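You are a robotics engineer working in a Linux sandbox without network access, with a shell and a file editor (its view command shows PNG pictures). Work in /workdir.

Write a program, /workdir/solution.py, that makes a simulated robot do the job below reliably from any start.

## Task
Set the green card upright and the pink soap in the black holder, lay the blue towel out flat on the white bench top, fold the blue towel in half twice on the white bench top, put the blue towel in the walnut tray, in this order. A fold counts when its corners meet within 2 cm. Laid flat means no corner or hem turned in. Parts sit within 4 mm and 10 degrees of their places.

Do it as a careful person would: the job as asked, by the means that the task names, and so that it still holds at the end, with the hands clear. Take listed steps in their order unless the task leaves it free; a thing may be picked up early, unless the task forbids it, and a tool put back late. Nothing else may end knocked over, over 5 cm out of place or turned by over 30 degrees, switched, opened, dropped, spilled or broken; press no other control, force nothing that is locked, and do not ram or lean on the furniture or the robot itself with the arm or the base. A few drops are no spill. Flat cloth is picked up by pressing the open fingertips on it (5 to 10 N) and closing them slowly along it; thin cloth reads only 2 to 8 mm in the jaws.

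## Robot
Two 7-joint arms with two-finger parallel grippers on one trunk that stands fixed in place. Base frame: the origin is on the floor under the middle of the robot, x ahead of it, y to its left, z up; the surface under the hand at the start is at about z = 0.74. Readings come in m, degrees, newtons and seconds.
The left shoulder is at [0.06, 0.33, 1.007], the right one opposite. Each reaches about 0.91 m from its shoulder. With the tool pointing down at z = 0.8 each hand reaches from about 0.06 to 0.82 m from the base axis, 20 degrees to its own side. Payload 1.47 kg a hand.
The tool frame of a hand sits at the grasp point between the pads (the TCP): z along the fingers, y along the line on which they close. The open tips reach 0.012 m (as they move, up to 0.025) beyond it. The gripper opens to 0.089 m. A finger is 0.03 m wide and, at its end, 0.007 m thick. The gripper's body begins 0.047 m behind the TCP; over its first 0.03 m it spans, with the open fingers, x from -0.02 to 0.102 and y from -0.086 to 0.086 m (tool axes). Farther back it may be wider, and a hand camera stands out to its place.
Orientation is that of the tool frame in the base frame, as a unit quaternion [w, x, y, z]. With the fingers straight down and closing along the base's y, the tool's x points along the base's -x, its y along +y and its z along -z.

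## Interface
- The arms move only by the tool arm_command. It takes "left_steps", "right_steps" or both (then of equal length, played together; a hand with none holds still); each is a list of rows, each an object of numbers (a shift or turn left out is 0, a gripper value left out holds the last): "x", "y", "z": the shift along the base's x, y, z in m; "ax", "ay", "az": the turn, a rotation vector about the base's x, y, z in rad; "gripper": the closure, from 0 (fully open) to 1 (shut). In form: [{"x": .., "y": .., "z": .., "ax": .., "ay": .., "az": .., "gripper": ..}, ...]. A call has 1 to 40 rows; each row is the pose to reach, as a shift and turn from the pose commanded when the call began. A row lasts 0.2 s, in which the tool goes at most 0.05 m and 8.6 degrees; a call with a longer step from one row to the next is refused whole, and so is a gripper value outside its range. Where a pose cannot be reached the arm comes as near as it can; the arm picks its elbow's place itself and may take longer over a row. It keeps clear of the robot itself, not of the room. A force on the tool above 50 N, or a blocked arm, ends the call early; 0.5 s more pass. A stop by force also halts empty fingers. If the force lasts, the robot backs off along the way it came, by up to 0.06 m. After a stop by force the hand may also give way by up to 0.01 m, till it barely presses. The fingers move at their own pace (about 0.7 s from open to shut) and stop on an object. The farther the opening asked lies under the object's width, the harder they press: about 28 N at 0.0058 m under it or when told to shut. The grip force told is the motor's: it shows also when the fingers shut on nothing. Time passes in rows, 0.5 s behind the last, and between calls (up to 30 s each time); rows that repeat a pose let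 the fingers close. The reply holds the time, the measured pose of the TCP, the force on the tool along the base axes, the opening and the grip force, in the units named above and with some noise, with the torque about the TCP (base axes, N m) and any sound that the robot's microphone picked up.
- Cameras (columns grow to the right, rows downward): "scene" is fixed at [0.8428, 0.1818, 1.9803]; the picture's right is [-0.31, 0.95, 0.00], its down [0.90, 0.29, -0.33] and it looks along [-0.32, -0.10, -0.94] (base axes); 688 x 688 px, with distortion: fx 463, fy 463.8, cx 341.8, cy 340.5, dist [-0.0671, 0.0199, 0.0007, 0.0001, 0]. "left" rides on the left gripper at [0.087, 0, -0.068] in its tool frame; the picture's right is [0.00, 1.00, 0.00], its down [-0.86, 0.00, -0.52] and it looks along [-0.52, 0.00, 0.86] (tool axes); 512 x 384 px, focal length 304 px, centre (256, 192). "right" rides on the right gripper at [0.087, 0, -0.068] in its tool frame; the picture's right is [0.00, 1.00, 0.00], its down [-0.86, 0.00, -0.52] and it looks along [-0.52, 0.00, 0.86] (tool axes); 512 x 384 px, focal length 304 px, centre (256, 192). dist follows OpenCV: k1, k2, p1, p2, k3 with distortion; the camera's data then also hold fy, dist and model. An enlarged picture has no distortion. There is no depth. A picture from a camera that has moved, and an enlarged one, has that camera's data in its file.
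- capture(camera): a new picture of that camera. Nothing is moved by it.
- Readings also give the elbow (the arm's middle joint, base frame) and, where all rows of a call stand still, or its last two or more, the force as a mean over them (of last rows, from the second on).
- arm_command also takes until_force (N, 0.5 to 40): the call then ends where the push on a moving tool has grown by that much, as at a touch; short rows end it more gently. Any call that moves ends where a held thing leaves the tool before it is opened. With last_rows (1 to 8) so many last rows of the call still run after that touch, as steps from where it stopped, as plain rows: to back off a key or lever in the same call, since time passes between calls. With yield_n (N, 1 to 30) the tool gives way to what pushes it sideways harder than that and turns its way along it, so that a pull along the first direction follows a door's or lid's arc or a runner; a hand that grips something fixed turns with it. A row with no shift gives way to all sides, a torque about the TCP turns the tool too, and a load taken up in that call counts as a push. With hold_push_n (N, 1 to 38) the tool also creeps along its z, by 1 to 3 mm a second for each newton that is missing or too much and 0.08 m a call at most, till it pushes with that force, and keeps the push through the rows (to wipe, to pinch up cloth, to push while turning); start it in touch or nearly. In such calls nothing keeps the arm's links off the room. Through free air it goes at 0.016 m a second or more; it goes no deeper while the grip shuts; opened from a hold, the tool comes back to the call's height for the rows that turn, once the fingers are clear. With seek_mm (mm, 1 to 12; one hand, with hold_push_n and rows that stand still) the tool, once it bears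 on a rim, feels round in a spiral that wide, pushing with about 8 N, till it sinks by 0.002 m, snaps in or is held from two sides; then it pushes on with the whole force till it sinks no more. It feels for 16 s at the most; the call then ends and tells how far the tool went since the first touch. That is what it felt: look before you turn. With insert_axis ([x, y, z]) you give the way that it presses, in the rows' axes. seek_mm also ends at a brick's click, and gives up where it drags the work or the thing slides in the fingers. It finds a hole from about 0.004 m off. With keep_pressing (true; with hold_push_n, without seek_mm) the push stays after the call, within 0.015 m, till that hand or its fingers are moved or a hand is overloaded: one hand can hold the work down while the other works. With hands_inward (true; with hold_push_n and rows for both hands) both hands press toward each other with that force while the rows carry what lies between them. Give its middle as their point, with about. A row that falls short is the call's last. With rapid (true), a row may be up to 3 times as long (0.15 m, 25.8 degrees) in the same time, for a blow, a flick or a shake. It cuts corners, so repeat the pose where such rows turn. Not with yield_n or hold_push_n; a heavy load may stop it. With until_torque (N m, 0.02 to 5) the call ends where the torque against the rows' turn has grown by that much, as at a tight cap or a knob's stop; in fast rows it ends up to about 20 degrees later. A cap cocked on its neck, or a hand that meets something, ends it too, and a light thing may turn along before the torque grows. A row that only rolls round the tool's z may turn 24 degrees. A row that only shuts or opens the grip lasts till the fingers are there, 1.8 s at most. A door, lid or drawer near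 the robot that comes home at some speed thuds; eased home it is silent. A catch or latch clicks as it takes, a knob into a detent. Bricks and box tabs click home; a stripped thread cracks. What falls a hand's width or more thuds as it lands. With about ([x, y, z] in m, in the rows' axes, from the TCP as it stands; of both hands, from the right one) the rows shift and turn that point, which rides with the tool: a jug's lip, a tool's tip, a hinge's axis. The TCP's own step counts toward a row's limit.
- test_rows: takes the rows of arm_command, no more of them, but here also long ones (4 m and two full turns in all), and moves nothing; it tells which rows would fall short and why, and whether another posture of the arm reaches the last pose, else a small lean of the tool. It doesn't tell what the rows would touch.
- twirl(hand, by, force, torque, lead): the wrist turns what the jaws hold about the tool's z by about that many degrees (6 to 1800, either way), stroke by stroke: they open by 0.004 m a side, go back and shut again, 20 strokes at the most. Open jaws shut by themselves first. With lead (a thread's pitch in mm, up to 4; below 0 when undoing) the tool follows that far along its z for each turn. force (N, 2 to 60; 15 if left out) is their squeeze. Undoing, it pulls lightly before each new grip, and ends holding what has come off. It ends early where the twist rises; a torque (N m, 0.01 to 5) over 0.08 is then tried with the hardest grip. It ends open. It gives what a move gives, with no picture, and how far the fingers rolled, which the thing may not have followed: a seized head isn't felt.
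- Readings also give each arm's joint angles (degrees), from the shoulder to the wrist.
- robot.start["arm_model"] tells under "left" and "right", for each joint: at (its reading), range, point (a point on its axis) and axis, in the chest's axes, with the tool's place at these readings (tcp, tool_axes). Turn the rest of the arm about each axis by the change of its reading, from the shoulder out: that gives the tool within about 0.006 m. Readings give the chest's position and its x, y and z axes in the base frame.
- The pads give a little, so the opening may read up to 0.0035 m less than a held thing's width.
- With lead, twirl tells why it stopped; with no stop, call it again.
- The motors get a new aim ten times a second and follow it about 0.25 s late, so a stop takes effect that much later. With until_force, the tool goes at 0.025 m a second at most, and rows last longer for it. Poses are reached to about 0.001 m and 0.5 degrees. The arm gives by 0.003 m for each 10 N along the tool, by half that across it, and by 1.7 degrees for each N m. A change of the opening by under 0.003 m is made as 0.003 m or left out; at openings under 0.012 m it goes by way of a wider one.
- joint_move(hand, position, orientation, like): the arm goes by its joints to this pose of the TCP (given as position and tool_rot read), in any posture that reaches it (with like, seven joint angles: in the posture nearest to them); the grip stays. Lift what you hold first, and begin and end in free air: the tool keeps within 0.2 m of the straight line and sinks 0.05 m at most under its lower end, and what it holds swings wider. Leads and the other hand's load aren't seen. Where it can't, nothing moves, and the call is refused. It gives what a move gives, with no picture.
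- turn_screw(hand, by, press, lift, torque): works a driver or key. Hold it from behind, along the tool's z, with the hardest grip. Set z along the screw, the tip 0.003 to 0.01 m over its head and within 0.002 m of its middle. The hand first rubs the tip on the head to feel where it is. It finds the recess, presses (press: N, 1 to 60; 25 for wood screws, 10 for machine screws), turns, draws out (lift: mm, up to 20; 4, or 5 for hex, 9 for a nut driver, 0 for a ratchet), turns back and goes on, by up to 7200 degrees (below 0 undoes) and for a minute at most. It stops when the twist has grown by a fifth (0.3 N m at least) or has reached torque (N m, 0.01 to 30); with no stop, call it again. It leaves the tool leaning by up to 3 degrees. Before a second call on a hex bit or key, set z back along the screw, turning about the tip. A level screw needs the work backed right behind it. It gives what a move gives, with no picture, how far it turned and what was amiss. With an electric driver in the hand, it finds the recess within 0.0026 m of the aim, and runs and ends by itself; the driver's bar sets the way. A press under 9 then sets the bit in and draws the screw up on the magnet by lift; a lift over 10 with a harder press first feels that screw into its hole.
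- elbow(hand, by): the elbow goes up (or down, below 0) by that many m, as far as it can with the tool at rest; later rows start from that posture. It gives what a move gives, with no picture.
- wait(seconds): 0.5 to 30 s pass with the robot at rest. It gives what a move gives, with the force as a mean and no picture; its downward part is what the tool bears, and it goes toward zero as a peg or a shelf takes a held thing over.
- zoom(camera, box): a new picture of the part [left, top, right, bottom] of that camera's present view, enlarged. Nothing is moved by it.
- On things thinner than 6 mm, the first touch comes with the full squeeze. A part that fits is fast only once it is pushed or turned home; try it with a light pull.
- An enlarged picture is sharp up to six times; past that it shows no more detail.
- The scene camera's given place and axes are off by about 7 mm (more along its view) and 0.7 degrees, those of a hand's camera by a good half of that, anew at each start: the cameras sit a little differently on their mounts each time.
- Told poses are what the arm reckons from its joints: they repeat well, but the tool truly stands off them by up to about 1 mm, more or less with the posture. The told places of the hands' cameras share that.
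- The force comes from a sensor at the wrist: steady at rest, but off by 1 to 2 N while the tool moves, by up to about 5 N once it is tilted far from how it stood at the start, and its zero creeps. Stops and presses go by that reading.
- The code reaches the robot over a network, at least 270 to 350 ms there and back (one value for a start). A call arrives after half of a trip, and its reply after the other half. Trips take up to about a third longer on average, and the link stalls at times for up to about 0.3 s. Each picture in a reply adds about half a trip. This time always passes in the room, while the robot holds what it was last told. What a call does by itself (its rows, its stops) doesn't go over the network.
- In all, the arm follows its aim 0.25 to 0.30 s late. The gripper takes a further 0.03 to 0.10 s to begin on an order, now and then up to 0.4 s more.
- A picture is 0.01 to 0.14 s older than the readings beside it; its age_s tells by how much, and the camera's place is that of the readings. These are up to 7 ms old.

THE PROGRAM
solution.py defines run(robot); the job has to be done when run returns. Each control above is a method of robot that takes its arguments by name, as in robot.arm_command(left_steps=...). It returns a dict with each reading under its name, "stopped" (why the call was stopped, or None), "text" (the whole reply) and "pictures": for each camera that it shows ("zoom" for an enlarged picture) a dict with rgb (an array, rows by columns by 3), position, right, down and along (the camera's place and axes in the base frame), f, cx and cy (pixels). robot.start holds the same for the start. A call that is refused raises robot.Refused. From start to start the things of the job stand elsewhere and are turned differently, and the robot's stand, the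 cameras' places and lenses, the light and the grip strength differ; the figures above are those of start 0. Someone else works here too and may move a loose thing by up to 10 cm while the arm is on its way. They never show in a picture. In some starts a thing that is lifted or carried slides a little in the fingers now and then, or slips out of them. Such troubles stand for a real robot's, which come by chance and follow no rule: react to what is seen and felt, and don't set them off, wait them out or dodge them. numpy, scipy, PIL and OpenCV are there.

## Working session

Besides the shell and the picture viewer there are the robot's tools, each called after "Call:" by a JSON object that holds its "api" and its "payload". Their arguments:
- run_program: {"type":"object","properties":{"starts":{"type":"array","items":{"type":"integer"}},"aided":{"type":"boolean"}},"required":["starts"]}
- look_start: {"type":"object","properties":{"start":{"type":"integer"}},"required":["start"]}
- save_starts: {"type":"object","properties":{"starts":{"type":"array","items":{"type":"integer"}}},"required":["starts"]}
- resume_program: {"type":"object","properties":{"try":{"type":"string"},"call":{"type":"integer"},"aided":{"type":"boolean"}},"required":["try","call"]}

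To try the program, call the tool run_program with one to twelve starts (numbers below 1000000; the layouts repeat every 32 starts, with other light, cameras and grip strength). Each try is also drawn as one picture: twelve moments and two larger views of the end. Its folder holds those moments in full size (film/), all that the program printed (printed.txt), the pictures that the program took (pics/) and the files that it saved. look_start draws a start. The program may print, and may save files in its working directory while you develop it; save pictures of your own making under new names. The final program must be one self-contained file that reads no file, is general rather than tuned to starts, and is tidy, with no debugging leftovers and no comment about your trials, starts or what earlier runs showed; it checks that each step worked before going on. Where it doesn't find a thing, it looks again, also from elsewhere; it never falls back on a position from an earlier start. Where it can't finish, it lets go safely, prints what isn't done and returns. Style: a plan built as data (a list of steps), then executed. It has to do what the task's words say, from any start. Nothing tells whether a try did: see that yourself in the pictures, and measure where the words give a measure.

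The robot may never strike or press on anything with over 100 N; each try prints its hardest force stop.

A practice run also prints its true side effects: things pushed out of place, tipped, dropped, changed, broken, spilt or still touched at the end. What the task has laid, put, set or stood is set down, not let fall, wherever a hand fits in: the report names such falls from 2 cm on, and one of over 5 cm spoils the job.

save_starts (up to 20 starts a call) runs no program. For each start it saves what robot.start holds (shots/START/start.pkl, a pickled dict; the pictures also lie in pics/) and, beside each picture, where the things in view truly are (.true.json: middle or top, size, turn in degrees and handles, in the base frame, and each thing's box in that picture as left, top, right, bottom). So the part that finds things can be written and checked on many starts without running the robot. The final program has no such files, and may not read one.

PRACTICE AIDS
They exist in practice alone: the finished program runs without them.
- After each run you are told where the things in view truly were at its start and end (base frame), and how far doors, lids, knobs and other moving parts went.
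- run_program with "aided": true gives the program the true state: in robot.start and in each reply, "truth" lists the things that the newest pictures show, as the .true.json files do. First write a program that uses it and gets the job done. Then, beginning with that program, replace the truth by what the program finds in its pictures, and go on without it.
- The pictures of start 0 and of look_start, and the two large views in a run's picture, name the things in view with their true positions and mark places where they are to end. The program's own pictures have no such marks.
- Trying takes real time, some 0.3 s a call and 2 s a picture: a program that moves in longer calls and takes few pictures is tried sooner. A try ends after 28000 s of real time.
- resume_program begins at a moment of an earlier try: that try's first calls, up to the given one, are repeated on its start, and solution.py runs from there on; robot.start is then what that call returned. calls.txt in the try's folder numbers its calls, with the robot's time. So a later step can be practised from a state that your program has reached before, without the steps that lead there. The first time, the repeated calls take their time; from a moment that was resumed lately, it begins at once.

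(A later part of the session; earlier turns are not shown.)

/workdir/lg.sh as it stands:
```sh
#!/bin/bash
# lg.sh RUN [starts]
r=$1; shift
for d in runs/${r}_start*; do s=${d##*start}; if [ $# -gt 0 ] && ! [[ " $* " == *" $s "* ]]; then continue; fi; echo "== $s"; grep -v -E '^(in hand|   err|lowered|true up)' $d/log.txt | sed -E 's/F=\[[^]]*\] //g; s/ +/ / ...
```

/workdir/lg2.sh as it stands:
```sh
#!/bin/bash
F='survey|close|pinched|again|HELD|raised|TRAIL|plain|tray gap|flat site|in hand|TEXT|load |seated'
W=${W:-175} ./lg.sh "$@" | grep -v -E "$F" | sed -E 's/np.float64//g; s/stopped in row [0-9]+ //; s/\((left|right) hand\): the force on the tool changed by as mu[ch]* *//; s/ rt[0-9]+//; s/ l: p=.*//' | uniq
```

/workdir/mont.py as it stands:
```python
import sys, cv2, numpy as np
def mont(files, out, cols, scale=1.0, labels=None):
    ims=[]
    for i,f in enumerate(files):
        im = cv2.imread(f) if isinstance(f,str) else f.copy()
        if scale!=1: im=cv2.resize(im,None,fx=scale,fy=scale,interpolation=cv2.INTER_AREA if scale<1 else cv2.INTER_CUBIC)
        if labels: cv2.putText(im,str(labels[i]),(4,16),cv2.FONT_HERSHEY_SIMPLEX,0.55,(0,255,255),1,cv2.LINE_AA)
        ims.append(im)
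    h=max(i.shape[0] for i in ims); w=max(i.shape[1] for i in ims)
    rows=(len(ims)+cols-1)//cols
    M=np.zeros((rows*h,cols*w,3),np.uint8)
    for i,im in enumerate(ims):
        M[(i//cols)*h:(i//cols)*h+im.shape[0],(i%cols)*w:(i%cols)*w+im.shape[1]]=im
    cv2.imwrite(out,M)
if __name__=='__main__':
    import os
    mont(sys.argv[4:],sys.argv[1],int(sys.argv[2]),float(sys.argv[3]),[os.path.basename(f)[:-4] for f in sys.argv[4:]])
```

```bash
cd /workdir; W=150 ./lg2.sh 139 167 171 169 | grep -v -E "^ pair|^\[[0-9]+\] look" | cut -c1-150
```

```text
== 167
[0] CK 0 STEP 0 get ready
[23] CK 13 STEP 1 set the green card upright in the 
[82] CK 42 STEP 2 set the pink soap in the black hol
[131] CK 66 STEP 3 lay the blue towel out flat
[161.9] stretched 0.248
 flat? [-66. -86. -10. -3. -47. -75.] 0.985 1.085
 TRUE open 0.84 top 0.773
FAILED lay the blue towel out flat
[182] CK 87 STEP 3 lay the blue towel out flat
 second 8.0 [8.4 8. ]
[234.7] stretched 0.500
 wide right left {'left': ((1.7), [0.46, 0.2], 180), 'right': ((0.2), [0.46, 0.36], 0)}
 second 1.6 [1.6 3.5]
[267.3] stretched 0.246
 turned right
 flat? [-153. -97. -28. -13. -96. -106.] 0.985 1.058
[286] TRUE top-base L,R [[425, 68], [-192, 170]] z [3, 3, 18, 3] open 0.61
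FAILED lay the blue towel out flat
[286] CK 127 STEP 3 lay the blue towel out flat
 second 6.5 [7.2 6.5]
[345.4] stretched 0.498
 wide right left {'left': ((1.7), [0.46, 0.2], 180), 'right': ((0.2), [0.46, 0.36], 0)}
 second 1.1 [1.1 3. ]
[385.6] stretched 0.223
 turned right
 flat? [-156. -77. -53. -51. -93. -132.] 0.985 1.09
[404] TRUE top-base L,R [[357, 60], [252, -147]] z [6, 4, 10, 26] open 0.6
FAILED lay the blue towel out flat
[404] CK 168 STEP 3 lay the blue towel out flat
 second 8.2 [ 8.2 11.9]
[457.8] stretched 0.494
 wide right left {'left': ((1.7), [0.46, 0.2], 180), 'right': ((0.2), [0.46, 0.36], 0)}
 second 1.0 [1. 2.8]
[490.5] stretched 0.230
 turned right
 flat? [-207. -124. -59. -69. -152. -169.] 0.985 1.053
[507] TRUE top-base L,R [[202, -222], [348, 100]] z [3, 3, 28, 6] open 0.44
FAILED lay the blue towel out flat
[507] CK 208 STEP 3 lay the blue towel out flat
 second 10.8 [ 30.6 218.4 12.6 10.8]
[559.8] stretched 0.307
 wide right left {'left': ((3.1), [0.47, 0.2], 170), 'right': ((0.8), [0.45, 0.39], 0)}
 second 10.9 [10.9 12.9]
[600.1] stretched 0.188
 turned right
 flat? [ -2. -117. -32. 0. -88. -38.] 0.985 1.081
 TRUE open 0.87 top 0.77
FAILED lay the blue towel out flat
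[621] CK 254 STEP 3 lay the blue towel out flat
[651.6] stretched 0.263
 flat? [-2. -4. -6. -2. -3. -7.] 0.985 1.028
 TRUE open 1.0 top 0.751
[668] CK 272 STEP 4 fold the blue towel in half
 align [-6.1 -4.2]
 pull -0.14 -0.0
 layers 287 left est [[1, 0], [1, 0], [-1, 1]] 2.0 | true [[5, -1]] SPREAD 5.4 top err [-1, -1]
 skew [4.5 0. ] [ 3.9 -1.8] [4.5 0. ]
 sides [291. 213.8 287.3 214.1] filled 1.022 yaw -11 [0.53 0.293]
[710] TRUE top-base L,R [[5, -1], [-5, 3]] z [12, 9, 3, 6] open 0.52
 layers 292 scene est [[4, 0], [6, 1], [6, 1]] 5.6 | true [[-5, 3]] SPREAD 5.7 top err [-10, 1]
 layers 293 scene est [[0, 0], [0, 0], [-2, 1]] 1.9 | true [[5, -1]] SPREAD 5.4 top err [-9, -4]
 second fold [((10.6), {'left': (0.022,), 'right': (0, 0)}, {'left': 180, 'right': 180})]
TROUBLE (left hand): the arm was blocked (arm near the other arm)
 sides [287.4 211.6 285.1 213.3] filled 1.024 yaw -11 [0.531 0.293]
[736] TRUE top-base L,R [[5, -1], [-5, 3]] z [12, 9, 3, 6] open 0.52
 sides [289. 213.6 287.5 215.5] filled 1.022 yaw -11 [0.53 0.293]
[736] TRUE top-base L,R [[5, -1], [-5, 3]] z [12, 9, 3, 6] open 0.52
 layers 305 scene est [[4, -1], [6, 0], [6, 0]] 5.8 | true [[-5, 3]] SPREAD 5.7 top err [-10, 2]
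 layers 306 scene est [[1, 0], [1, 0], [-1, 1]] 1.9 | true [[5, -1]] SPREAD 5.4 top err [-10, -4]
 second fold [((10.5), {'left': (0.022,), 'right': (0, 0)}, {'left': 180, 'right': 180})]
 OVER rel [[5, -1], [5, -67], [1, -66]] z [3, 9, 56, 69] hands [[-16, -62], [-191, -62]] seen [4.0, 0.0] base [668.0, 418.0] [0.0109, 0.0099]
 layers 322 left est [[-3, 15], [-4, 17], [-6, 18]] 18.4 | true [[5, -1], [1, 22], [7, 2]] SPREAD 23.0 top err [-5, 2]
 overhang 19.5 [-1.6 3.9] [ 0. 21.5]
 sides [142.1 216.5 156.3 207.1] filled 1.091 yaw -12 [0.546 0.381]
[780] TRUE layers [[0, 0], [5, -1], [1, 22], [7, 2]] z [3, 9, 18, 26] # [2, 1, 0, 3] SPREAD 23.0 open 0.28 top 0.78
 flat? [-149. -220. -134. -230. -264. -268.] 0.985 1.087
[780] TRUE layers [[0, 0], [5, -1], [0, 22], [7, 2]] z [3, 9, 18, 26] # [2, 1, 0, 3] SPREAD 23.0 open 0.28 top 0.78
[780] CK 328 STEP 3 lay the blue towel out flat
 layers 330 scene est [[-5, 17], [-5, 17], [-6, 19]] 19.8 | true [[5, -1], [0, 22], [7, 2]] SPREAD 23.0 top err [-10, -4]
 second 14.3 [197.1 64.4 14.3 22.3]
[843.6] stretched 0.375
 wide left left {'left': ((4.2), [0.54, 0.17], 120), 'right': ((6.9), [0.64, 0.16], -120)}
 second 17.9 [164.1 17.9]
 second 26.6 [79.4 26.6]
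 second 13.6 [171.6 13.6]
[943.4] stretched 0.500
 wide right left {'left': ((1.7), [0.64, 0.16], 10), 'right': ((0.6), [0.64, 0.24], -20)}
 second 1.1 [1.1 3. ]
[978.1] stretched 0.266
 flat? [ -3. -54. -22. -3. -16. -47.] 0.985 0.994
 TRUE open 0.89 top 0.766
FAILED lay the blue towel out flat
[994] CK 402 STEP 3 lay the blue towel out flat
STOPPED
== 169
[0] CK 0 STEP 0 get ready
[22] CK 13 STEP 1 set the green card upright in the 
[83] CK 44 STEP 2 set the pink soap in the black hol
[123] CK 65 STEP 3 lay the blue towel out flat
 second 11.3 [157.8 11.3 15.4 16.9]
[210.4] stretched 0.401
 wide right left {'left': ((3.6), [0.6, 0.17], 20), 'right': ((1.0), [0.59, 0.37], -30)}
 second 6.7 [7.2 6.7]
[283.0] stretched 0.500
 wide right left {'left': ((1.4), [0.6, 0.17], 10), 'right': ((0.3), [0.53, 0.3], 0)}
 second 1.3 [1.3 3.1 6.8 6.5]
[321.5] stretched 0.225
 turned right
 flat? [ 3. -146. -57. -2. -59. -106.] 0.985 1.113
 TRUE open 0.78 top 0.781
FAILED lay the blue towel out flat
[338] CK 140 STEP 3 lay the blue towel out flat
 second 99 []
 second 7.9 [ 7.9 76. 218.6 25. ]
[405.2] stretched 0.500
 wide right left {'left': ((1.4), [0.6, 0.17], 10), 'right': ((0.3), [0.5, 0.34], 0)}
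 second 1.3 [1.3 3.1]
[439.4] stretched 0.229
 turned right
 flat? [-137. -59. -56. -9. -62. -101.] 0.985 1.138
[459] TRUE top-base L,R [[431, 41], [-270, 87]] z [3, 4, 8, 3] open 0.68
FAILED lay the blue towel out flat
[459] CK 185 STEP 3 lay the blue towel out flat
 second 8.6 [ 8.6 125.2]
[519.1] stretched 0.500
 wide right left {'left': ((1.4), [0.6, 0.17], 10), 'right': ((0.3), [0.53, 0.3], 0)}
 second 1.4 [1.4 3.1]
[558.4] stretched 0.223
 turned right
 flat? [ -0. -87. -50. 1. -58. -48.] 0.985 1.077
 TRUE open 0.86 top 0.776
FAILED lay the blue towel out flat
[583] CK 230 STEP 3 lay the blue towel out flat
[612.1] stretched 0.263
 flat? [-0. 1. -2. 4. -5. 7.] 0.988 1.016
 TRUE open 1.0 top 0.753
[631] CK 249 STEP 4 fold the blue towel in half
 align [-6.3 -1.5]
 pull -0.18 0.0
 layers 264 left est [[1, 3], [0, 5], [0, 5]] 4.7 | true [[-2, -1]] SPREAD 2.2 top err [-2, -3]
 skew [ 0. -0.8] [-1.3 -3.8] [0. 0.9]
 sides [292.9 217.3 291.3 215.8] filled 1.021 yaw -12 [0.535 0.285]
[676] TRUE top-base L,R [[-2, -1], [5, 3]] z [4, 3, 9, 14] open 0.52
 layers 270 scene est [[1, 0], [1, 0], [1, 0]] 0.6 | true [[5, 3]] SPREAD 6.3 top err [-4, 1]
 layers 271 scene est [[2, 0], [1, 2], [1, 2]] 1.8 | true [[-2, -1]] SPREAD 2.2 top err [-7, -1]
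 second fold [((10.0), {'left': (0.022,), 'right': (0, 0)}, {'left': 180, 'right': 180})]
 OVER rel [[-2, -1], [-1, -66], [4, -66]] z [3, 9, 57, 67] hands [[-20, -63], [-190, -62]] seen [1.0, -1.0] base [677.0, 406.0] [0.0094, 0.0094]
 layers 288 left est [[4, 15], [4, 15], [2, 17]] 16.7 | true [[-2, -1], [5, 6], [3, -11]] SPREAD 16.8 top err [-5, 3]
 overhang 8.9 [-2.6 -6.5] [ 1.1 10.1]
 layers 293 left est [[5, 15], [3, 17], [3, 17]] 17.1 | true [[-2, -1], [5, 6], [3, -11]] SPREAD 16.8 top err [-6, 1]
 carrier [((19.014940076676776), 'left', 180), ((1275.5963284163408), 'right', 180)]
 layers 309 left est [[1, 15], [1, 15], [-1, 16]] 16.1 | true [[-2, -2], [6, 8], [7, -8]] SPREAD 16.5 top err [-3, 2]
 carrier [((18.854746432540622), 'left', 180), ((731.8452258967127), 'right', 180)]
 layers 324 left est [[0, 12], [0, 12], [-2, 14]] 13.7 | true [[-1, 0], [9, 11], [11, -4]] SPREAD 15.3 top err [-5, 1]
 sides [145. 210. 149. 210.3] filled 1.077 yaw -21 [0.514 0.227]
[788] TRUE layers [[0, 0], [-1, 0], [9, 11], [11, -4]] z [3, 9, 20, 26] # [1, 2, 3, 0] SPREAD 15.3 open 0.27 top 0.777
[788] CK 328 STEP 6 put the blue towel in the walnut t
 carrier [((26.667516093391654), 'left', 180), ((39.2379250809792), 'right', 180)]
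 layers 342 left est [[-1, 9], [-2, 11], [-4, 11]] 11.9 | true [[2, 2], [9, 22], [12, 10]] SPREAD 23.9 top err [-5, 1]
 over the rim -14.9
 sides [150.5 215.4 155.3 196.2] filled 1.096 yaw -10 [ 0.526 -0.022]
[826] TRUE layers [[0, 0], [2, 2], [9, 22], [12, 10]] z [8, 13, 26, 30] # [1, 2, 3, 0] SPREAD 23.9 open 0.27 top 0.783
[826] END []
== 171
[0] CK 0 STEP 0 get ready
[25] CK 13 STEP 1 set the green card upright in the 
[88] CK 44 STEP 2 set the pink soap in the black hol
[125] CK 65 STEP 3 lay the blue towel out flat
 second 4.6 [4.9 6.7 6.1 4.6]
[181.9] stretched 0.424
 wide left right {'left': ((1.1), [0.65, -0.23], 30), 'right': ((4.7), [0.55, -0.01], 0)}
 second 9.2 [11.8 9.2]
 second 6.7 [ 6.7 7.2 12.5 14.3]
[257.8] stretched 0.479
 wide left right {'left': ((0.2), [0.58, -0.07], 180), 'right': ((0.3), [0.55, -0.06], 180)}
 second 99 []
 second 1.2 [ 1.2 2.9 10.9 13.4]
[330.2] stretched 0.385
 wide left right {'left': ((0.8), [0.64, -0.24], 30), 'right': ((4.2), [0.59, -0.1], -10)}
[376.9] stretched 0.265
 flat? [-1. 1. -5. 3. 3. -2.] 1.001 1.03
 TRUE open 1.0 top 0.748
[393] CK 168 STEP 4 fold the blue towel in half
 align [-5.2 1.8]
 pull -0.19 -0.0
 layers 183 left est [[1, 1], [-1, 2], [-4, 4]] 5.8 | true [[1, 1]] SPREAD 1.4 top err [0, -5]
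 skew [ 0. -0.5] [-0.8 -3.5] [0. 0.4]
 sides [296.5 216.5 292.4 216.5] filled 1.043 yaw -1 [ 0.532 -0.125]
[436] TRUE top-base L,R [[1, 1], [-1, 2]] z [15, 15, 6, 4] open 0.5
 layers 189 scene est [[1, 1], [1, 1], [3, 2]] 3.5 | true [[-1, 2]] SPREAD 2.2 top err [-5, -4]
 layers 190 scene est [[2, 0], [2, 0], [0, 1]] 1.9 | true [[1, 1]] SPREAD 1.4 top err [-4, -2]
 second fold [((6.4), {'right': (0.022,), 'left': (8, 0)}, {'right': 180, 'left': 180})]
 OVER rel [[1, 1], [4, -64], [2, -65]] z [4, 14, 58, 74] hands [[-19, -59], [-185, -62]] seen [-0.0, 3.0] base [645.0, 32.0] [0.0108, 0.012]
 layers 213 right est [[4, 13], [2, 17], [2, 17]] 16.7 | true [[2, 1], [7, 2], [7, -16]] SPREAD 18.0 top err [-5, 3]
 overhang 0.0 [ 1.2 -16.4] [4.8 0.2]
 layers 219 left est [[2, 15], [2, 15], [1, 16]] 15.9 | true [[2, 1], [7, 2], [7, -16]] SPREAD 18.0 top err [-4, 2]
 carrier [((19.751784736056692), 'left', 180), ((16.409789398227893), 'right', 180)]
 layers 235 right est [[0, 15], [-1, 16], [-1, 16]] 16.5 | true [[3, 1], [8, 3], [11, -17]] SPREAD 20.1 top err [-3, 3]
 carrier [((19.941042933669365), 'left', 180), ((16.340810999138082), 'right', 180)]
 layers 250 right est [[-2, 16], [-2, 16], [-4, 17]] 17.8 | true [[3, 2], [8, 2], [12, -16]] SPREAD 20.1 top err [-3, 2]
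 layers 255 right est [[-2, 16], [-3, 17], [-3, 17]] 17.6 | true [[3, 2], [8, 3], [12, -16]] SPREAD 20.1 top err [-3, 2]
 layers 260 right est [[-4, 14], [-4, 15], [-4, 15]] 16.1 | true [[4, 1], [8, 4], [14, -13]] SPREAD 18.6 top err [-3, 1]
 layers 265 right est [[-4, 13], [-5, 14], [-5, 14]] 15.1 | true [[3, 2], [7, 4], [13, -11]] SPREAD 17.0 top err [-3, 1]
 sides [138. 211. 146.3 219.5] filled 1.081 yaw -6 [ 0.526 -0.192]
[607] TRUE layers [[0, 0], [3, 1], [8, 4], [12, -12]] z [3, 11, 19, 22] # [3, 0, 1, 2] SPREAD 17.0 open 0.26 top 0.773
[607] CK 269 STEP 6 put the blue towel in the walnut t
 carrier [((670.4487899874916), 'left', 180), ((23.537523227924847), 'right', 180)]
 layers 283 right est [[2, 20], [1, 22], [-1, 23]] 22.8 | true [[-5, -11], [-2, -7], [5, -26]] SPREAD 26.7 top err [-2, 0]
 layers 288 right est [[1, 17], [0, 18], [0, 18]] 18.5 | true [[-5, -10], [-2, -6], [6, -24]] SPREAD 25.0 top err [-3, 2]
 layers 293 right est [[-1, 12], [-2, 14], [-2, 14]] 14.0 | true [[-5, -8], [-2, -4], [7, -18]] SPREAD 19.7 top err [-2, 1]
 over the rim -5.1
 sides [137.3 210.3 151.3 216.4] filled 1.101 yaw 7 [ 0.575 -0.456]
[665] TRUE layers [[0, 0], [-6, -7], [-2, -4], [6, -19]] z [8, 16, 24, 26] # [3, 0, 1, 2] SPREAD 19.7 open 0.26 top 0.784
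FAILED put the blue towel in the walnut tray
 sides [137.6 211.8 152.1 216.7] filled 1.100 yaw 7 [ 0.574 -0.458]
[665] TRUE layers [[0, 0], [-6, -7], [-2, -4], [6, -19]] z [8, 16, 24, 26] # [3, 0, 1, 2] SPREAD 19.7 open 0.26 top 0.784
 sides [139.4 211.4 155.4 217.1] filled 1.095 yaw 7 [ 0.572 -0.462]
[665] TRUE layers [[0, 0], [-6, -7], [-2, -4], [6, -19]] z [8, 16, 24, 26] # [3, 0, 1, 2] SPREAD 19.7 open 0.26 top 0.784
 flat? [-153. -223. -139. -218. -266. -263.] 0.985 1.1
[665] TRUE layers [[0, 0], [-6, -7], [-2, -4], [6, -19]] z [8, 16, 24, 26] # [3, 0, 1, 2] SPREAD 19.7 open 0.26 top 0.784
[665] CK 302 STEP 3 lay the blue towel out flat
 layers 304 scene est [[-3, 24], [-4, 25], [-4, 25]] 25.7 | true [[-6, -7], [-2, -4], [6, -19]] SPREAD 19.7 top err [-4, -9]
 second 3.5 [ 4.6 3.5 10.3 10.9]
[718.6] stretched 0.201
 turned right
 flat? [ -10. -268. -39. -274. -228. -195.] 0.985 1.191
[737] TRUE top-base L,R [[12, -25], [150, 264]] z [5, 9, 12, 3] open 0.4
FAILED lay the blue towel out flat
[737] CK 330 STEP 3 lay the blue towel out flat
 second 4.7 [4.7 6.9 9.7 8.2]
[785.0] stretched 0.423
 wide left right {'left': ((1.0), [0.64, -0.23], 30), 'right': ((4.3), [0.54, -0.01], 0)}
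 second 1.2 [2.7 1.2]
[822.3] stretched 0.226
 turned left
 flat? [-93. 7. -51. -37. -79. -24.] 0.985 1.042
 TRUE open 0.73 top 0.789
FAILED lay the blue towel out flat
[841] CK 370 STEP 3 lay the blue towel out flat
 second 7.7 [ 7.9 7.7 9.8 39.5]
[892.4] stretched 0.209
 turned right
 flat? [ -21. -102. 19. -224. -153. -112.] 0.985 1.031
[913] TRUE top-base L,R [[125, -33], [286, -29]] z [3, 3, 8, 19] open 0.6
FAILED lay the blue towel out flat
[913] CK 398 STEP 3 lay the blue towel out flat
 second 5.2 [ 5.2 6.6 8.5 21.8]
[966.0] stretched 0.397
 wide left right {'left': ((2.3), [0.64, -0.27], 30), 'right': ((6.9), [0.69, -0.13], -10)}
[1009.0] stretched 0.261
 flat? [-1. 2. -5. 3. -4. 4.] 1.0 1.026
 TRUE open 1.0 top 0.749
[1026] CK 442 STEP 4 fold the blue towel in half
STOPPED
```

```bash
cd /workdir; for s in 166 160 162 172 173 174 176; do W=150 ./lg2.sh 139 $s | grep -v -E "^ pair|^\[[0-9]+\] look|carrier|scene est" | awk '/==/||f{print} /STEP 5/{f=1}' | cut -c1-140; done
```

```text
== 166
== 160
== 162
== 172
== 173
== 174
== 176
```

```bash
cd /workdir; cat pc.py; cat src/e_outline.py
```

```text
# pc.py H COLS run:first-last ...  -> sheet of the pictures made by those calls
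import sys,glob
from mont import *
a=sys.argv[1:]; H=int(a.pop(0)); cols=int(a.pop(0)); ims=[]; names=[]
for spec in a:
    run,rs=spec.split(':'); d=glob.glob('runs/'+run.replace('_','_start'))[0]
    calls=[int(l.split()[0]) for l in open(d+'/calls.txt') if l.split()[-1] in('zoom','capture')]
    fs=[f for f in sorted(glob.glob(d+'/pics/*.png'),key=lambda f:int(f.split('/')[-1].split('_')[0])) if '/000_' not in f]
    calls=calls[len(calls)-len(fs):] if len(fs)<len(calls) else calls
    for r in rs.split(','):
        lo,hi=(list(map(int,r.split('-')))*2)[:2]
        for c,f in zip(calls,fs):
            if lo<=c<=hi: ims.append(cv2.imread(f)); names.append(f'{run}:{c}')
    print(run,len(calls),len(fs))
ims=[cv2.resize(i,(int(i.shape[1]*H/i.shape[0]),H),interpolation=cv2.INTER_AREA) for i in ims]
mont(ims,'v/a.png',cols,1,names)


# ---------------------------------------------------------------- the towel's silhouette

LENGTH, WIDTH = 0.44, 0.295


class Corner:
    """A corner of a silhouette, with the straight edges that leave it."""

    def __init__(self, tip, edges, lengths=(0.1, 0.1), blunt=0.0):
        self.tip, self.edges = np.array(tip, float), np.array(edges, float)
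        self.lengths, self.blunt, self.covered = np.array(lengths), blunt, 0.0
        self.inward = unit(self.edges.sum(0))
        self.angle = math.degrees(math.acos(np.clip(self.edges[0] @ self.edges[1], -1.0, 1.0)))

    def moved(self, shift):
        return Corner(self.tip + shift, self.edges)

    @property
    def doubt(self):
        """Near 0 for a free corner of the cloth itself; above 2 for what is more likely made by a fold."""
        return (((self.angle - 90) / 11) ** 2 + (max(self.blunt - 0.002, 0) / 0.002) ** 2
                + np.sum(np.maximum(0.045 - self.lengths, 0) / 0.012) + self.covered)


class Outline:
    """The silhouette of the blue cloth, seen from above."""

    STEP = 0.002

    def __init__(self, view, centre, half, z=TOP + 0.005):
        self.grid = grid = Grid(np.asarray(centre)[:2] - half, np.asarray(centre)[:2] + half, max(0.001, half / 280))
        blue, seen = grid.from_above(view, z, blueness(view))
        self.seen = seen & (grid.from_above(view, z, view.clear)[0] > 0)
        self.light = np.log(grid.from_above(view, z, view.colour[..., 2])[0] + 1.0)
        labels, count = ndimage.label(ndimage.binary_opening((cv2.GaussianBlur(blue, (0, 0), 0.7) > 0.5) & seen))
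        sizes = np.bincount(labels.ravel(), minlength=2)[1:]
        self.mask = ndimage.binary_fill_holes(labels == np.argmax(sizes) + 1)
        self.area = self.mask.sum() * grid.cell ** 2
        self.points = grid.places(self.mask)[::7]
        self.border = self.trace() if self.area > 4e-4 else np.zeros((0, 2))

    def trace(self):
        contour = max(cv2.findContours(self.mask.astype(np.uint8), cv2.RETR_EXTERNAL, cv2.CHAIN_APPROX_NONE)[0], key=len)
        line = self.grid.place(contour[::1 if cv2.contourArea(contour, True) > 0 else -1, 0])
        line = ndimage.gaussian_filter1d(line, 1.0, axis=0, mode="wrap")
        run = np.r_[0.0, np.cumsum(np.linalg.norm(np.diff(line, axis=0), axis=1))]
        return np.column_stack([np.interp(np.arange(0.0, run[-1], self.STEP), run, part) for part in line.T])

    @cached_property
    def known(self):
        """Which points of the border are the cloth's edge, and not that of something in front."""
        clear = ndimage.binary_erosion(self.seen, iterations=4).astype(np.float32)
        return self.grid.read(clear, self.border, order=0) > 0.5

    def edge(self, index, sense):
        """The straight stretch of border that leaves a point: a point on it, its direction and its length."""
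        order = (index + sense * np.arange(2, min(250, len(self.border) // 2))) % len(self.border)
        points, count = self.border[order], 5
        while count < len(points) and self.known[order[count]]:
            chord = points[count] - points[0]
            if np.abs((points[:count] - points[0]) @ across(unit(chord))).max() > 0.0008 + 0.03 * np.linalg.norm(chord):
                break
            count += 1
        near = points[:min(max(count - 2, 4), 22)]
        way = np.linalg.svd(near - near.mean(0))[2][0]
        return near.mean(0), way * np.sign(way @ (near[-1] - near[0])), (count + 1) * self.STEP

    def sheet(self, yaw):
        """The silhouette's four extreme corners, near left, near right, far right and far left as seen along `yaw`."""
        way = direction(yaw + wrap(cv2.minAreaRect(self.border.astype(np.float32))[2] - yaw, 90))
        tips = [self.border[np.argmax(self.border @ (x * way + y * across(way)))] for x, y in ((-1, 1), (-1, -1), (1, -1), (1, 1))]
        return [Corner(tip, (unit(tips[i - 3] - tip), unit(tips[i - 1] - tip))) for i, tip in enumerate(tips)]

    def steepness(self, blur):
        """By what share the brightness changes in a millimetre; it is high where one layer ends on another."""
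        return ndimage.gaussian_gradient_magnitude(self.light, blur / self.grid.cell) * 0.001 / self.grid.cell

    @property
    def plain(self):
        """Whether no edge of a turned corner or a pleat runs across the top."""
        inner = ndimage.distance_transform_edt(self.mask) * self.grid.cell > 0.036
        return inner.any() and np.percentile(self.steepness(0.0012)[inner & self.seen], 99.5) < 0.03

    def layers(self, inward):
        """At the open corner of a pile: the tip of the top layer, and the tips that stand out furthest."""
        reach = round(0.055 / self.grid.cell)
        cells = np.dstack(np.mgrid[-reach:reach + 1, -reach:reach + 1][::-1])
        depth = np.linalg.norm(cells, axis=2)
        wedge = ((cells @ inward >= 0.8 * depth) & (depth <= reach)).astype(np.float32)
        steep = self.steepness(0.0008)
        labels = ndimage.label(~self.mask | (steep > max(0.035, 4 * np.median(steep[self.mask]))), np.ones((3, 3)))[0]
        rough = ((labels > 0) & (np.bincount(labels.ravel())[labels] > 12)).astype(np.float32)
        smooth = self.grid.places(self.mask & (cv2.filter2D(rough, -1, wedge, borderType=cv2.BORDER_CONSTANT) < 3.5))
        if not len(smooth):
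            raise Trouble("the top layer of the towel is not smooth")
        outer = [self.border[np.argmin(self.border @ direction(angle_of(inward) + swing))] for swing in (-25, 0, 25)]
        return smooth[np.argmin(smooth @ inward)], np.array(outer)

    @cached_property
    def corners(self):
        """The outward corners, the likeliest to be the cloth's own first."""
        if len(self.border) < 40:
            return []
        before, after = self.border - np.roll(self.border, 5, 0), np.roll(self.border, -5, 0) - self.border
        bend = np.degrees(np.arctan2(before[:, 0] * after[:, 1] - before[:, 1] * after[:, 0], np.sum(before * after, 1)))
        inner = ndimage.binary_erosion(self.mask, iterations=round(0.006 / self.grid.cell))
        places, steep = self.grid.places(inner), self.steepness(0.0015)[inner]
        found = []
        for index in np.flatnonzero((bend > 40) & (bend == ndimage.maximum_filter1d(bend, 11, mode="wrap"))):
            if not self.known[(index + np.arange(-5, 6)) % len(bend)].all():
                continue
            (a, first, reach), (b, second, other_reach) = self.edge(index, 1), self.edge(index, -1)
            if abs(first @ second) > 0.87:
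                continue
            tip = a + first * np.linalg.solve(np.column_stack([first, -second]), b - a)[0]
            corner = Corner(tip, (first, second), (reach, other_reach), np.linalg.norm(self.border - tip, axis=1).min())
            near = np.linalg.norm(places - tip, axis=1) < 0.048
            corner.covered = min(3.0, 30 * np.mean(steep[near] > 0.03)) if near.any() else 3.0
            found.append(corner)
        return sorted(found, key=lambda corner: corner.doubt)
```

```bash
cd /workdir; for s in 166 160 162 172 173 174 176; do W=150 ./lg2.sh 139 $s | grep -v -E "^ pair|^\[[0-9]+\] look|carrier|scene est" | awk '/^==/{print} /STEP 5/{f=1} f{print}' | cut -c1-140; done
```

```text
== 166
== 160
== 162
== 172
== 173
== 174
== 176
```

```bash
cd /workdir; python3 pc.py 300 4 139_169:324,338-346 139_166:215-226; W=200 ./lg.sh 139 169 | sed -n '/STEP 6/,$p' | cut -c1-200
```

```text
139_169 126 126
139_166 88 88
[788 rt1381] CK 328 STEP 6 put the blue towel in the walnut t
[788 rt1383] look 329 area 0.26 open 0.27 | 0.1 #2 d251 | 0.3 #0 d138 | 6.0 #3 d4
 carrier [(np.float64(26.667516093391654), 'left', 180), (np.float64(39.2379250809792), 'right', 180)]
[800.9 rt1396] pinched lean [14] l: p=[0.512 0.215 0.748] o=0.0168 r: p=[ 0.3 -0.489 1.001] o=0.0406
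 again walnut tray [1. 5. 0.] False
[817 rt1432] look 340 area 0.27 open 0.27 | 0.4 #1 d134 | 0.5 #1 d240 | 5.6 #1 d213 | 5.8 #3 d5
 layers 342 left est [[-1, 9], [-2, 11], [-4, 11]] 11.9 | true [[2, 2], [9, 22], [12, 10]] SPREAD 23.9 top err [-5, 1]
 survey {'soap': [431, 613], 'tray': [522, -35], 'card': [481, 615], 'lder': [448, 615]}
 again walnut tray [-0. -1. 0.] False
[826 rt1442] look 347 area 0.27 open 0.27 | 0.5 #1 d135 | 0.6 #1 d241 | 5.6 #3 d4
 over the rim -14.9
[826 rt1443] look 348 area 0.27 open 0.27 | 0.2 #1 d134 | 0.5 #1 d240 | 5.6 #3 d5
 sides [150.5 215.4 155.3 196.2] filled 1.096 yaw -10 [ 0.526 -0.022]
[826 rt1443] TRUE layers [[0, 0], [2, 2], [9, 22], [12, 10]] z [8, 13, 26, 30] # [1, 2, 3, 0] SPREAD 23.9 open 0.27 top 0.783
 plain True
[826 rt1443] END []
```

View /workdir/v/a.png

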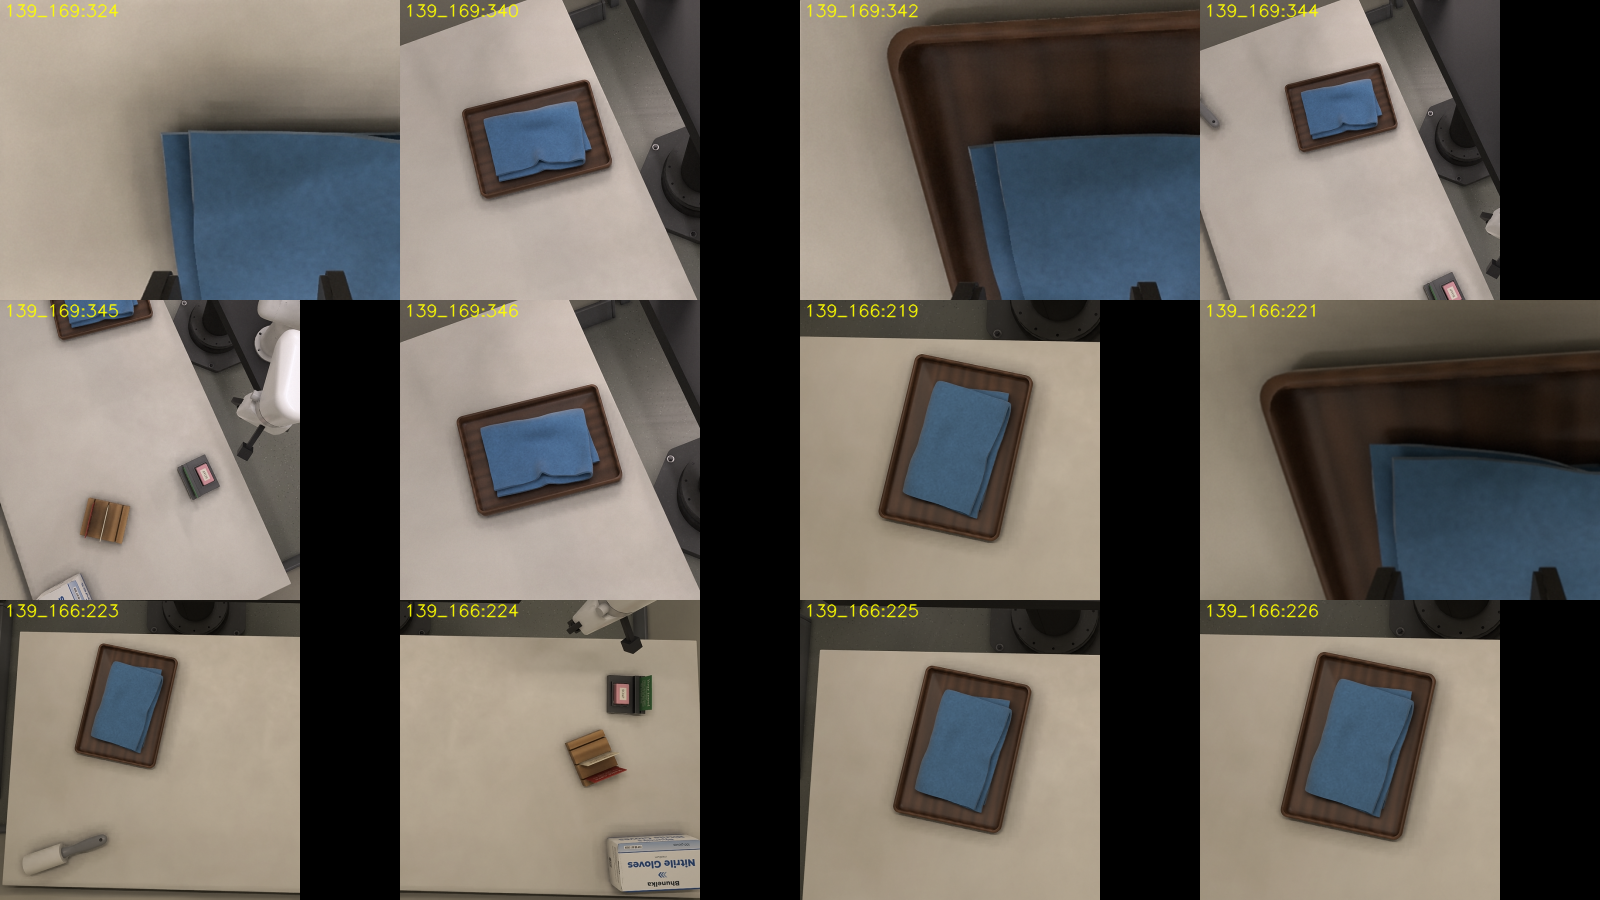

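```bash
cd /workdir; for s in 166 160 162 172 173 174 176; do echo == $s; W=150 ./lg2.sh 139 $s | sed -n '/STEP 5/,$p' | grep -v -E "^ pair|^\[[0-9]+\] look|carrier|scene est|CK|second fold"  | cut -c1-130; done
```

```text
== 166
== 160
== 162
== 172
== 173
== 174
== 176
```

```bash
cd /workdir; for s in 166 160 162 172 173 174 176; do echo == $s; W=150 ./lg2.sh 139 $s | sed -n '/second fold/,$p' | grep -v -E "^ pair|^\[[0-9]+\] look|carrier|scene est|second fold|TRUE layers|over the rim"  | cut -c1-130; done
```

```text
== 166
 OVER rel [[1, -3], [-4, -70], [-4, -67]] z [3, 9, 54, 78] hands [[-18, -65], [-189, -68]] seen [1.0, -4.0] base [679.0, 288.0] [0
 layers 154 left est [[13, 16], [12, 18], [12, 18]] 21.6 | true [[1, -3], [13, -5], [6, -25]] SPREAD 26.0 top err [-6, 0]
 overhang 2.7 [ -1.8 -20. ] [10.7 0. ]
 layers 162 left est [[11, 17], [10, 18], [10, 18]] 20.9 | true [[1, -3], [13, -5], [6, -25]] SPREAD 26.0 top err [-4, -1]
 layers 177 left est [[10, 14], [9, 16], [9, 16]] 18.3 | true [[1, 0], [15, -2], [10, -21]] SPREAD 23.5 top err [-4, 1]
 layers 193 left est [[9, 13], [8, 14], [8, 14]] 16.1 | true [[0, -1], [15, -2], [11, -20]] SPREAD 22.6 top err [-4, 1]
 layers 198 left est [[9, 14], [9, 14], [8, 15]] 16.8 | true [[0, -1], [15, -2], [11, -20]] SPREAD 22.6 top err [-4, 0]
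 layers 203 left est [[8, 15], [8, 15], [6, 16]] 16.9 | true [[1, 0], [16, -1], [12, -18]] SPREAD 22.1 top err [-4, -1]
 sides [132.2 213.5 140.5 232.6] filled 1.095 yaw -13 [0.525 0.099]
[439] CK 207 STEP 6 put the blue towel in the walnut t
 layers 221 left est [[8, 10], [8, 10], [6, 11]] 12.6 | true [[3, 0], [18, -1], [15, -15]] SPREAD 21.1 top err [-4, 1]
 sides [132.1 210.4 138.9 233.1] filled 1.097 yaw -14 [ 0.482 -0.129]
[478] END []
== 160
 OVER rel [[1, -6], [1, -67], [-1, -65]] z [3, 9, 78, 91] hands [[-15, -67], [-182, -72]] seen [3.0, -4.0] base [641.0, 133.0] [0.
 layers 162 right est [[-1, 21], [-1, 21], [-3, 22]] 22.2 | true [[0, -3], [2, -7], [6, -26]] SPREAD 26.7 top err [-1, 0]
 overhang 2.8 [ 1.3 -21.9] [0. 0.1]
 layers 167 left est [[-1, 19], [-2, 21], [-4, 22]] 22.2 | true [[0, -3], [2, -7], [5, -26]] SPREAD 26.7 top err [-1, 2]
 layers 182 left est [[-3, 18], [-4, 20], [-5, 21]] 21.4 | true [[1, 0], [5, -3], [9, -22]] SPREAD 23.8 top err [-2, 0]
 layers 198 left est [[-2, 15], [-3, 16], [-3, 16]] 16.6 | true [[1, 0], [5, -1], [10, -18]] SPREAD 20.2 top err [-3, 0]
 layers 203 left est [[-2, 13], [-2, 15], [-4, 16]] 16.5 | true [[1, 0], [5, -2], [9, -18]] SPREAD 20.2 top err [-2, 1]
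 layers 208 left est [[-3, 11], [-4, 13], [-4, 13]] 13.6 | true [[1, 0], [6, -1], [11, -15]] SPREAD 18.7 top err [-1, 1]
 sides [134.7 213.6 137.5 217.5] filled 1.097 yaw -17 [ 0.526 -0.106]
[463] CK 212 STEP 6 put the blue towel in the walnut t
 layers 226 right est [[-2, 14], [-2, 14], [-2, 14]] 14.0 | true [[4, 1], [7, 4], [11, -10]] SPREAD 14.4 top err [-1, -2]
 sides [136.1 211. 144. 214.6] filled 1.091 yaw 18 [ 0.613 -0.418]
[500] END []
== 162
 OVER rel [[2, -2], [5, -68], [3, -67]] z [3, 9, 58, 75] hands [[-18, -62], [-192, -68]] seen [1.0, -1.0] base [619.0, 95.0] [0.01
 layers 203 right est [[2, 17], [2, 17], [0, 18]] 17.9 | true [[2, -2], [3, 3], [5, -17]] SPREAD 20.1 top err [-5, 3]
 overhang 2.7 [ -1.8 -13.8] [0.1 4.1]
 layers 208 left est [[2, 17], [2, 17], [1, 18]] 17.9 | true [[2, -2], [3, 3], [4, -17]] SPREAD 20.1 top err [-5, 1]
 layers 224 right est [[2, 16], [2, 16], [1, 17]] 16.8 | true [[1, -2], [3, 1], [6, -17]] SPREAD 18.2 top err [-5, 2]
 layers 239 right est [[1, 12], [0, 13], [0, 13]] 13.4 | true [[2, -3], [4, 0], [6, -16]] SPREAD 17.1 top err [-4, 3]
 sides [137.7 213.3 141.1 220.2] filled 1.087 yaw -1 [ 0.509 -0.128]
[545] CK 243 STEP 6 put the blue towel in the walnut t
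 layers 258 right est [[5, 7], [5, 7], [3, 8]] 8.9 | true [[4, -6], [8, -4], [7, -14]] SPREAD 15.8 top err [-6, 3]
 sides [137.4 214.3 137.5 219. ] filled 1.081 yaw -7 [ 0.416 -0.371]
[580] END []
== 172
 OVER rel [[5, -3], [7, -70], [8, -70]] z [3, 15, 56, 73] hands [[-17, -64], [-183, -67]] seen [2.0, -2.0] base [623.0, 56.0] [0.0
 layers 165 right est [[1, 19], [1, 19], [0, 20]] 19.7 | true [[6, -5], [10, -2], [10, -21]] SPREAD 23.3 top err [-5, 0]
 overhang 4.2 [ 2.2 -18.4] [3.6 1.3]
 layers 171 right est [[1, 17], [0, 19], [0, 19]] 18.8 | true [[6, -5], [10, -2], [10, -21]] SPREAD 23.3 top err [-4, -1]
 layers 186 right est [[1, 15], [1, 15], [0, 16]] 16.0 | true [[5, -4], [9, -3], [10, -20]] SPREAD 22.5 top err [-4, 0]
 layers 202 right est [[1, 11], [0, 13], [0, 13]] 12.7 | true [[6, -4], [10, -3], [10, -19]] SPREAD 21.1 top err [-5, 1]
 sides [133.6 206.6 139.7 217.6] filled 1.092 yaw 3 [ 0.533 -0.17 ]
[440] CK 206 STEP 6 put the blue towel in the walnut t
 layers 220 right est [[4, 7], [4, 7], [-3, 11]] 11.3 | true [[6, -5], [11, -6], [10, -14]] SPREAD 17.0 top err [-6, -1]
 sides [135.5 210.7 136. 216.6] filled 1.089 yaw 10 [ 0.547 -0.422]
[474] END []
== 173
 OVER rel [[-2, -2], [1, -69], [-4, -68]] z [4, 12, 56, 73] hands [[-20, -64], [-196, -67]] seen [-1.0, -1.0] base [625.0, 150.0] 
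 layers 167 right est [[11, 5], [11, 5], [-3, 18]] 18.6 | true [[-1, -2], [-8, 8], [-3, -12]] SPREAD 20.6 top err [-5, 2]
 overhang 8.9 [-6.9 -9.5] [3.7 8.4]
 layers 172 left est [[10, 4], [9, 5], [-3, 17]] 18.0 | true [[-1, -2], [-8, 8], [-3, -12]] SPREAD 20.6 top err [-2, 4]
 layers 188 left est [[11, 0], [-2, 14], [-2, 14]] 18.9 | true [[-1, -2], [-7, 8], [-3, -8]] SPREAD 16.5 top err [-3, 4]
 layers 203 right est [[10, -4], [9, -2], [-3, 10]] 19.3 | true [[-1, 0], [-8, 9], [-3, -4]] SPREAD 13.9 top err [-4, 2]
 layers 219 right est [[8, -5], [-4, 9], [-4, 9]] 17.9 | true [[-1, -1], [-7, 8], [-2, -3]] SPREAD 12.1 top err [-3, 1]
 layers 234 right est [[9, -3], [8, -1], [-3, 9]] 17.1 | true [[-1, -1], [-8, 7], [0, -5]] SPREAD 14.3 top err [-5, 2]
 sides [136.7 209.5 137.8 212.7] filled 1.128 yaw -6 [ 0.501 -0.225]
[528] CK 238 STEP 6 put the blue towel in the walnut t
 layers 252 right est [[2, -3], [-6, 6], [-7, 6]] 12.8 | true [[1, -2], [-4, 5], [4, -3]] SPREAD 11.3 top err [-3, 0]
 sides [129.2 209.5 143.2 216.3] filled 1.113 yaw 3 [ 0.633 -0.453]
[564] END []
== 174
 OVER rel [[2, 2], [-1, -59], [-2, -59]] z [3, 15, 67, 80] hands [[-18, -57], [-191, -60]] seen [1.0, 4.0] base [633.0, 103.0] [0.
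 layers 363 right est [[1, 15], [0, 17], [-1, 18]] 17.8 | true [[3, 1], [3, 5], [5, -15]] SPREAD 20.1 top err [-4, 3]
 overhang 0.2 [ 0.2 -15.6] [1.2 2.2]
 layers 369 left est [[-1, 18], [-1, 18], [-3, 19]] 19.2 | true [[3, 1], [3, 5], [5, -15]] SPREAD 20.1 top err [-1, 1]
 layers 385 right est [[-1, 9], [-2, 13], [-5, 15]] 15.7 | true [[3, 0], [3, 3], [6, -13]] SPREAD 16.3 top err [-1, 2]
 layers 400 right est [[0, 6], [-3, 11], [-7, 12]] 14.1 | true [[3, -1], [2, 2], [4, -12]] SPREAD 14.3 top err [0, 2]
 sides [138. 208.5 143.7 217.5] filled 1.087 yaw 3 [ 0.525 -0.106]
[863] CK 404 STEP 6 put the blue towel in the walnut t
 layers 418 right est [[4, 5], [2, 7], [0, 7]] 7.4 | true [[4, -1], [4, -1], [4, -8]] SPREAD 9.2 top err [-2, 0]
 sides [141. 216.2 140.1 215.5] filled 1.081 yaw -14 [ 0.677 -0.362]
[901] END []
== 176
 OVER rel [[1, -1], [4, -67], [5, -67]] z [3, 10, 57, 74] hands [[-18, -62], [-191, -64]] seen [1.0, -0.0] base [632.0, 126.0] [0.
 layers 262 right est [[3, 15], [1, 16], [1, 16]] 16.6 | true [[2, -1], [2, 4], [4, -15]] SPREAD 19.1 top err [-6, 2]
 overhang 1.6 [ -3.7 -12.9] [0. 3.6]
 layers 268 left est [[1, 16], [0, 18], [0, 18]] 17.7 | true [[2, -1], [2, 4], [3, -15]] SPREAD 19.1 top err [-4, 1]
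 layers 284 right est [[1, 13], [0, 15], [-1, 16]] 16.0 | true [[1, -1], [2, 3], [4, -14]] SPREAD 17.1 top err [-3, 2]
 layers 299 right est [[1, 12], [1, 12], [0, 14]] 13.6 | true [[2, -1], [3, 2], [4, -13]] SPREAD 15.0 top err [-3, 1]
 sides [136.5 208.1 144.5 221.7] filled 1.091 yaw -0 [ 0.528 -0.09 ]
[669] CK 303 STEP 6 put the blue towel in the walnut t
 layers 317 right est [[7, 9], [6, 11], [6, 11]] 12.3 | true [[3, 0], [6, 4], [4, -9]] SPREAD 13.0 top err [-6, 2]
 sides [137.9 211.1 140.5 217.8] filled 1.093 yaw 13 [ 0.63 -0.358]
[703] END []
```

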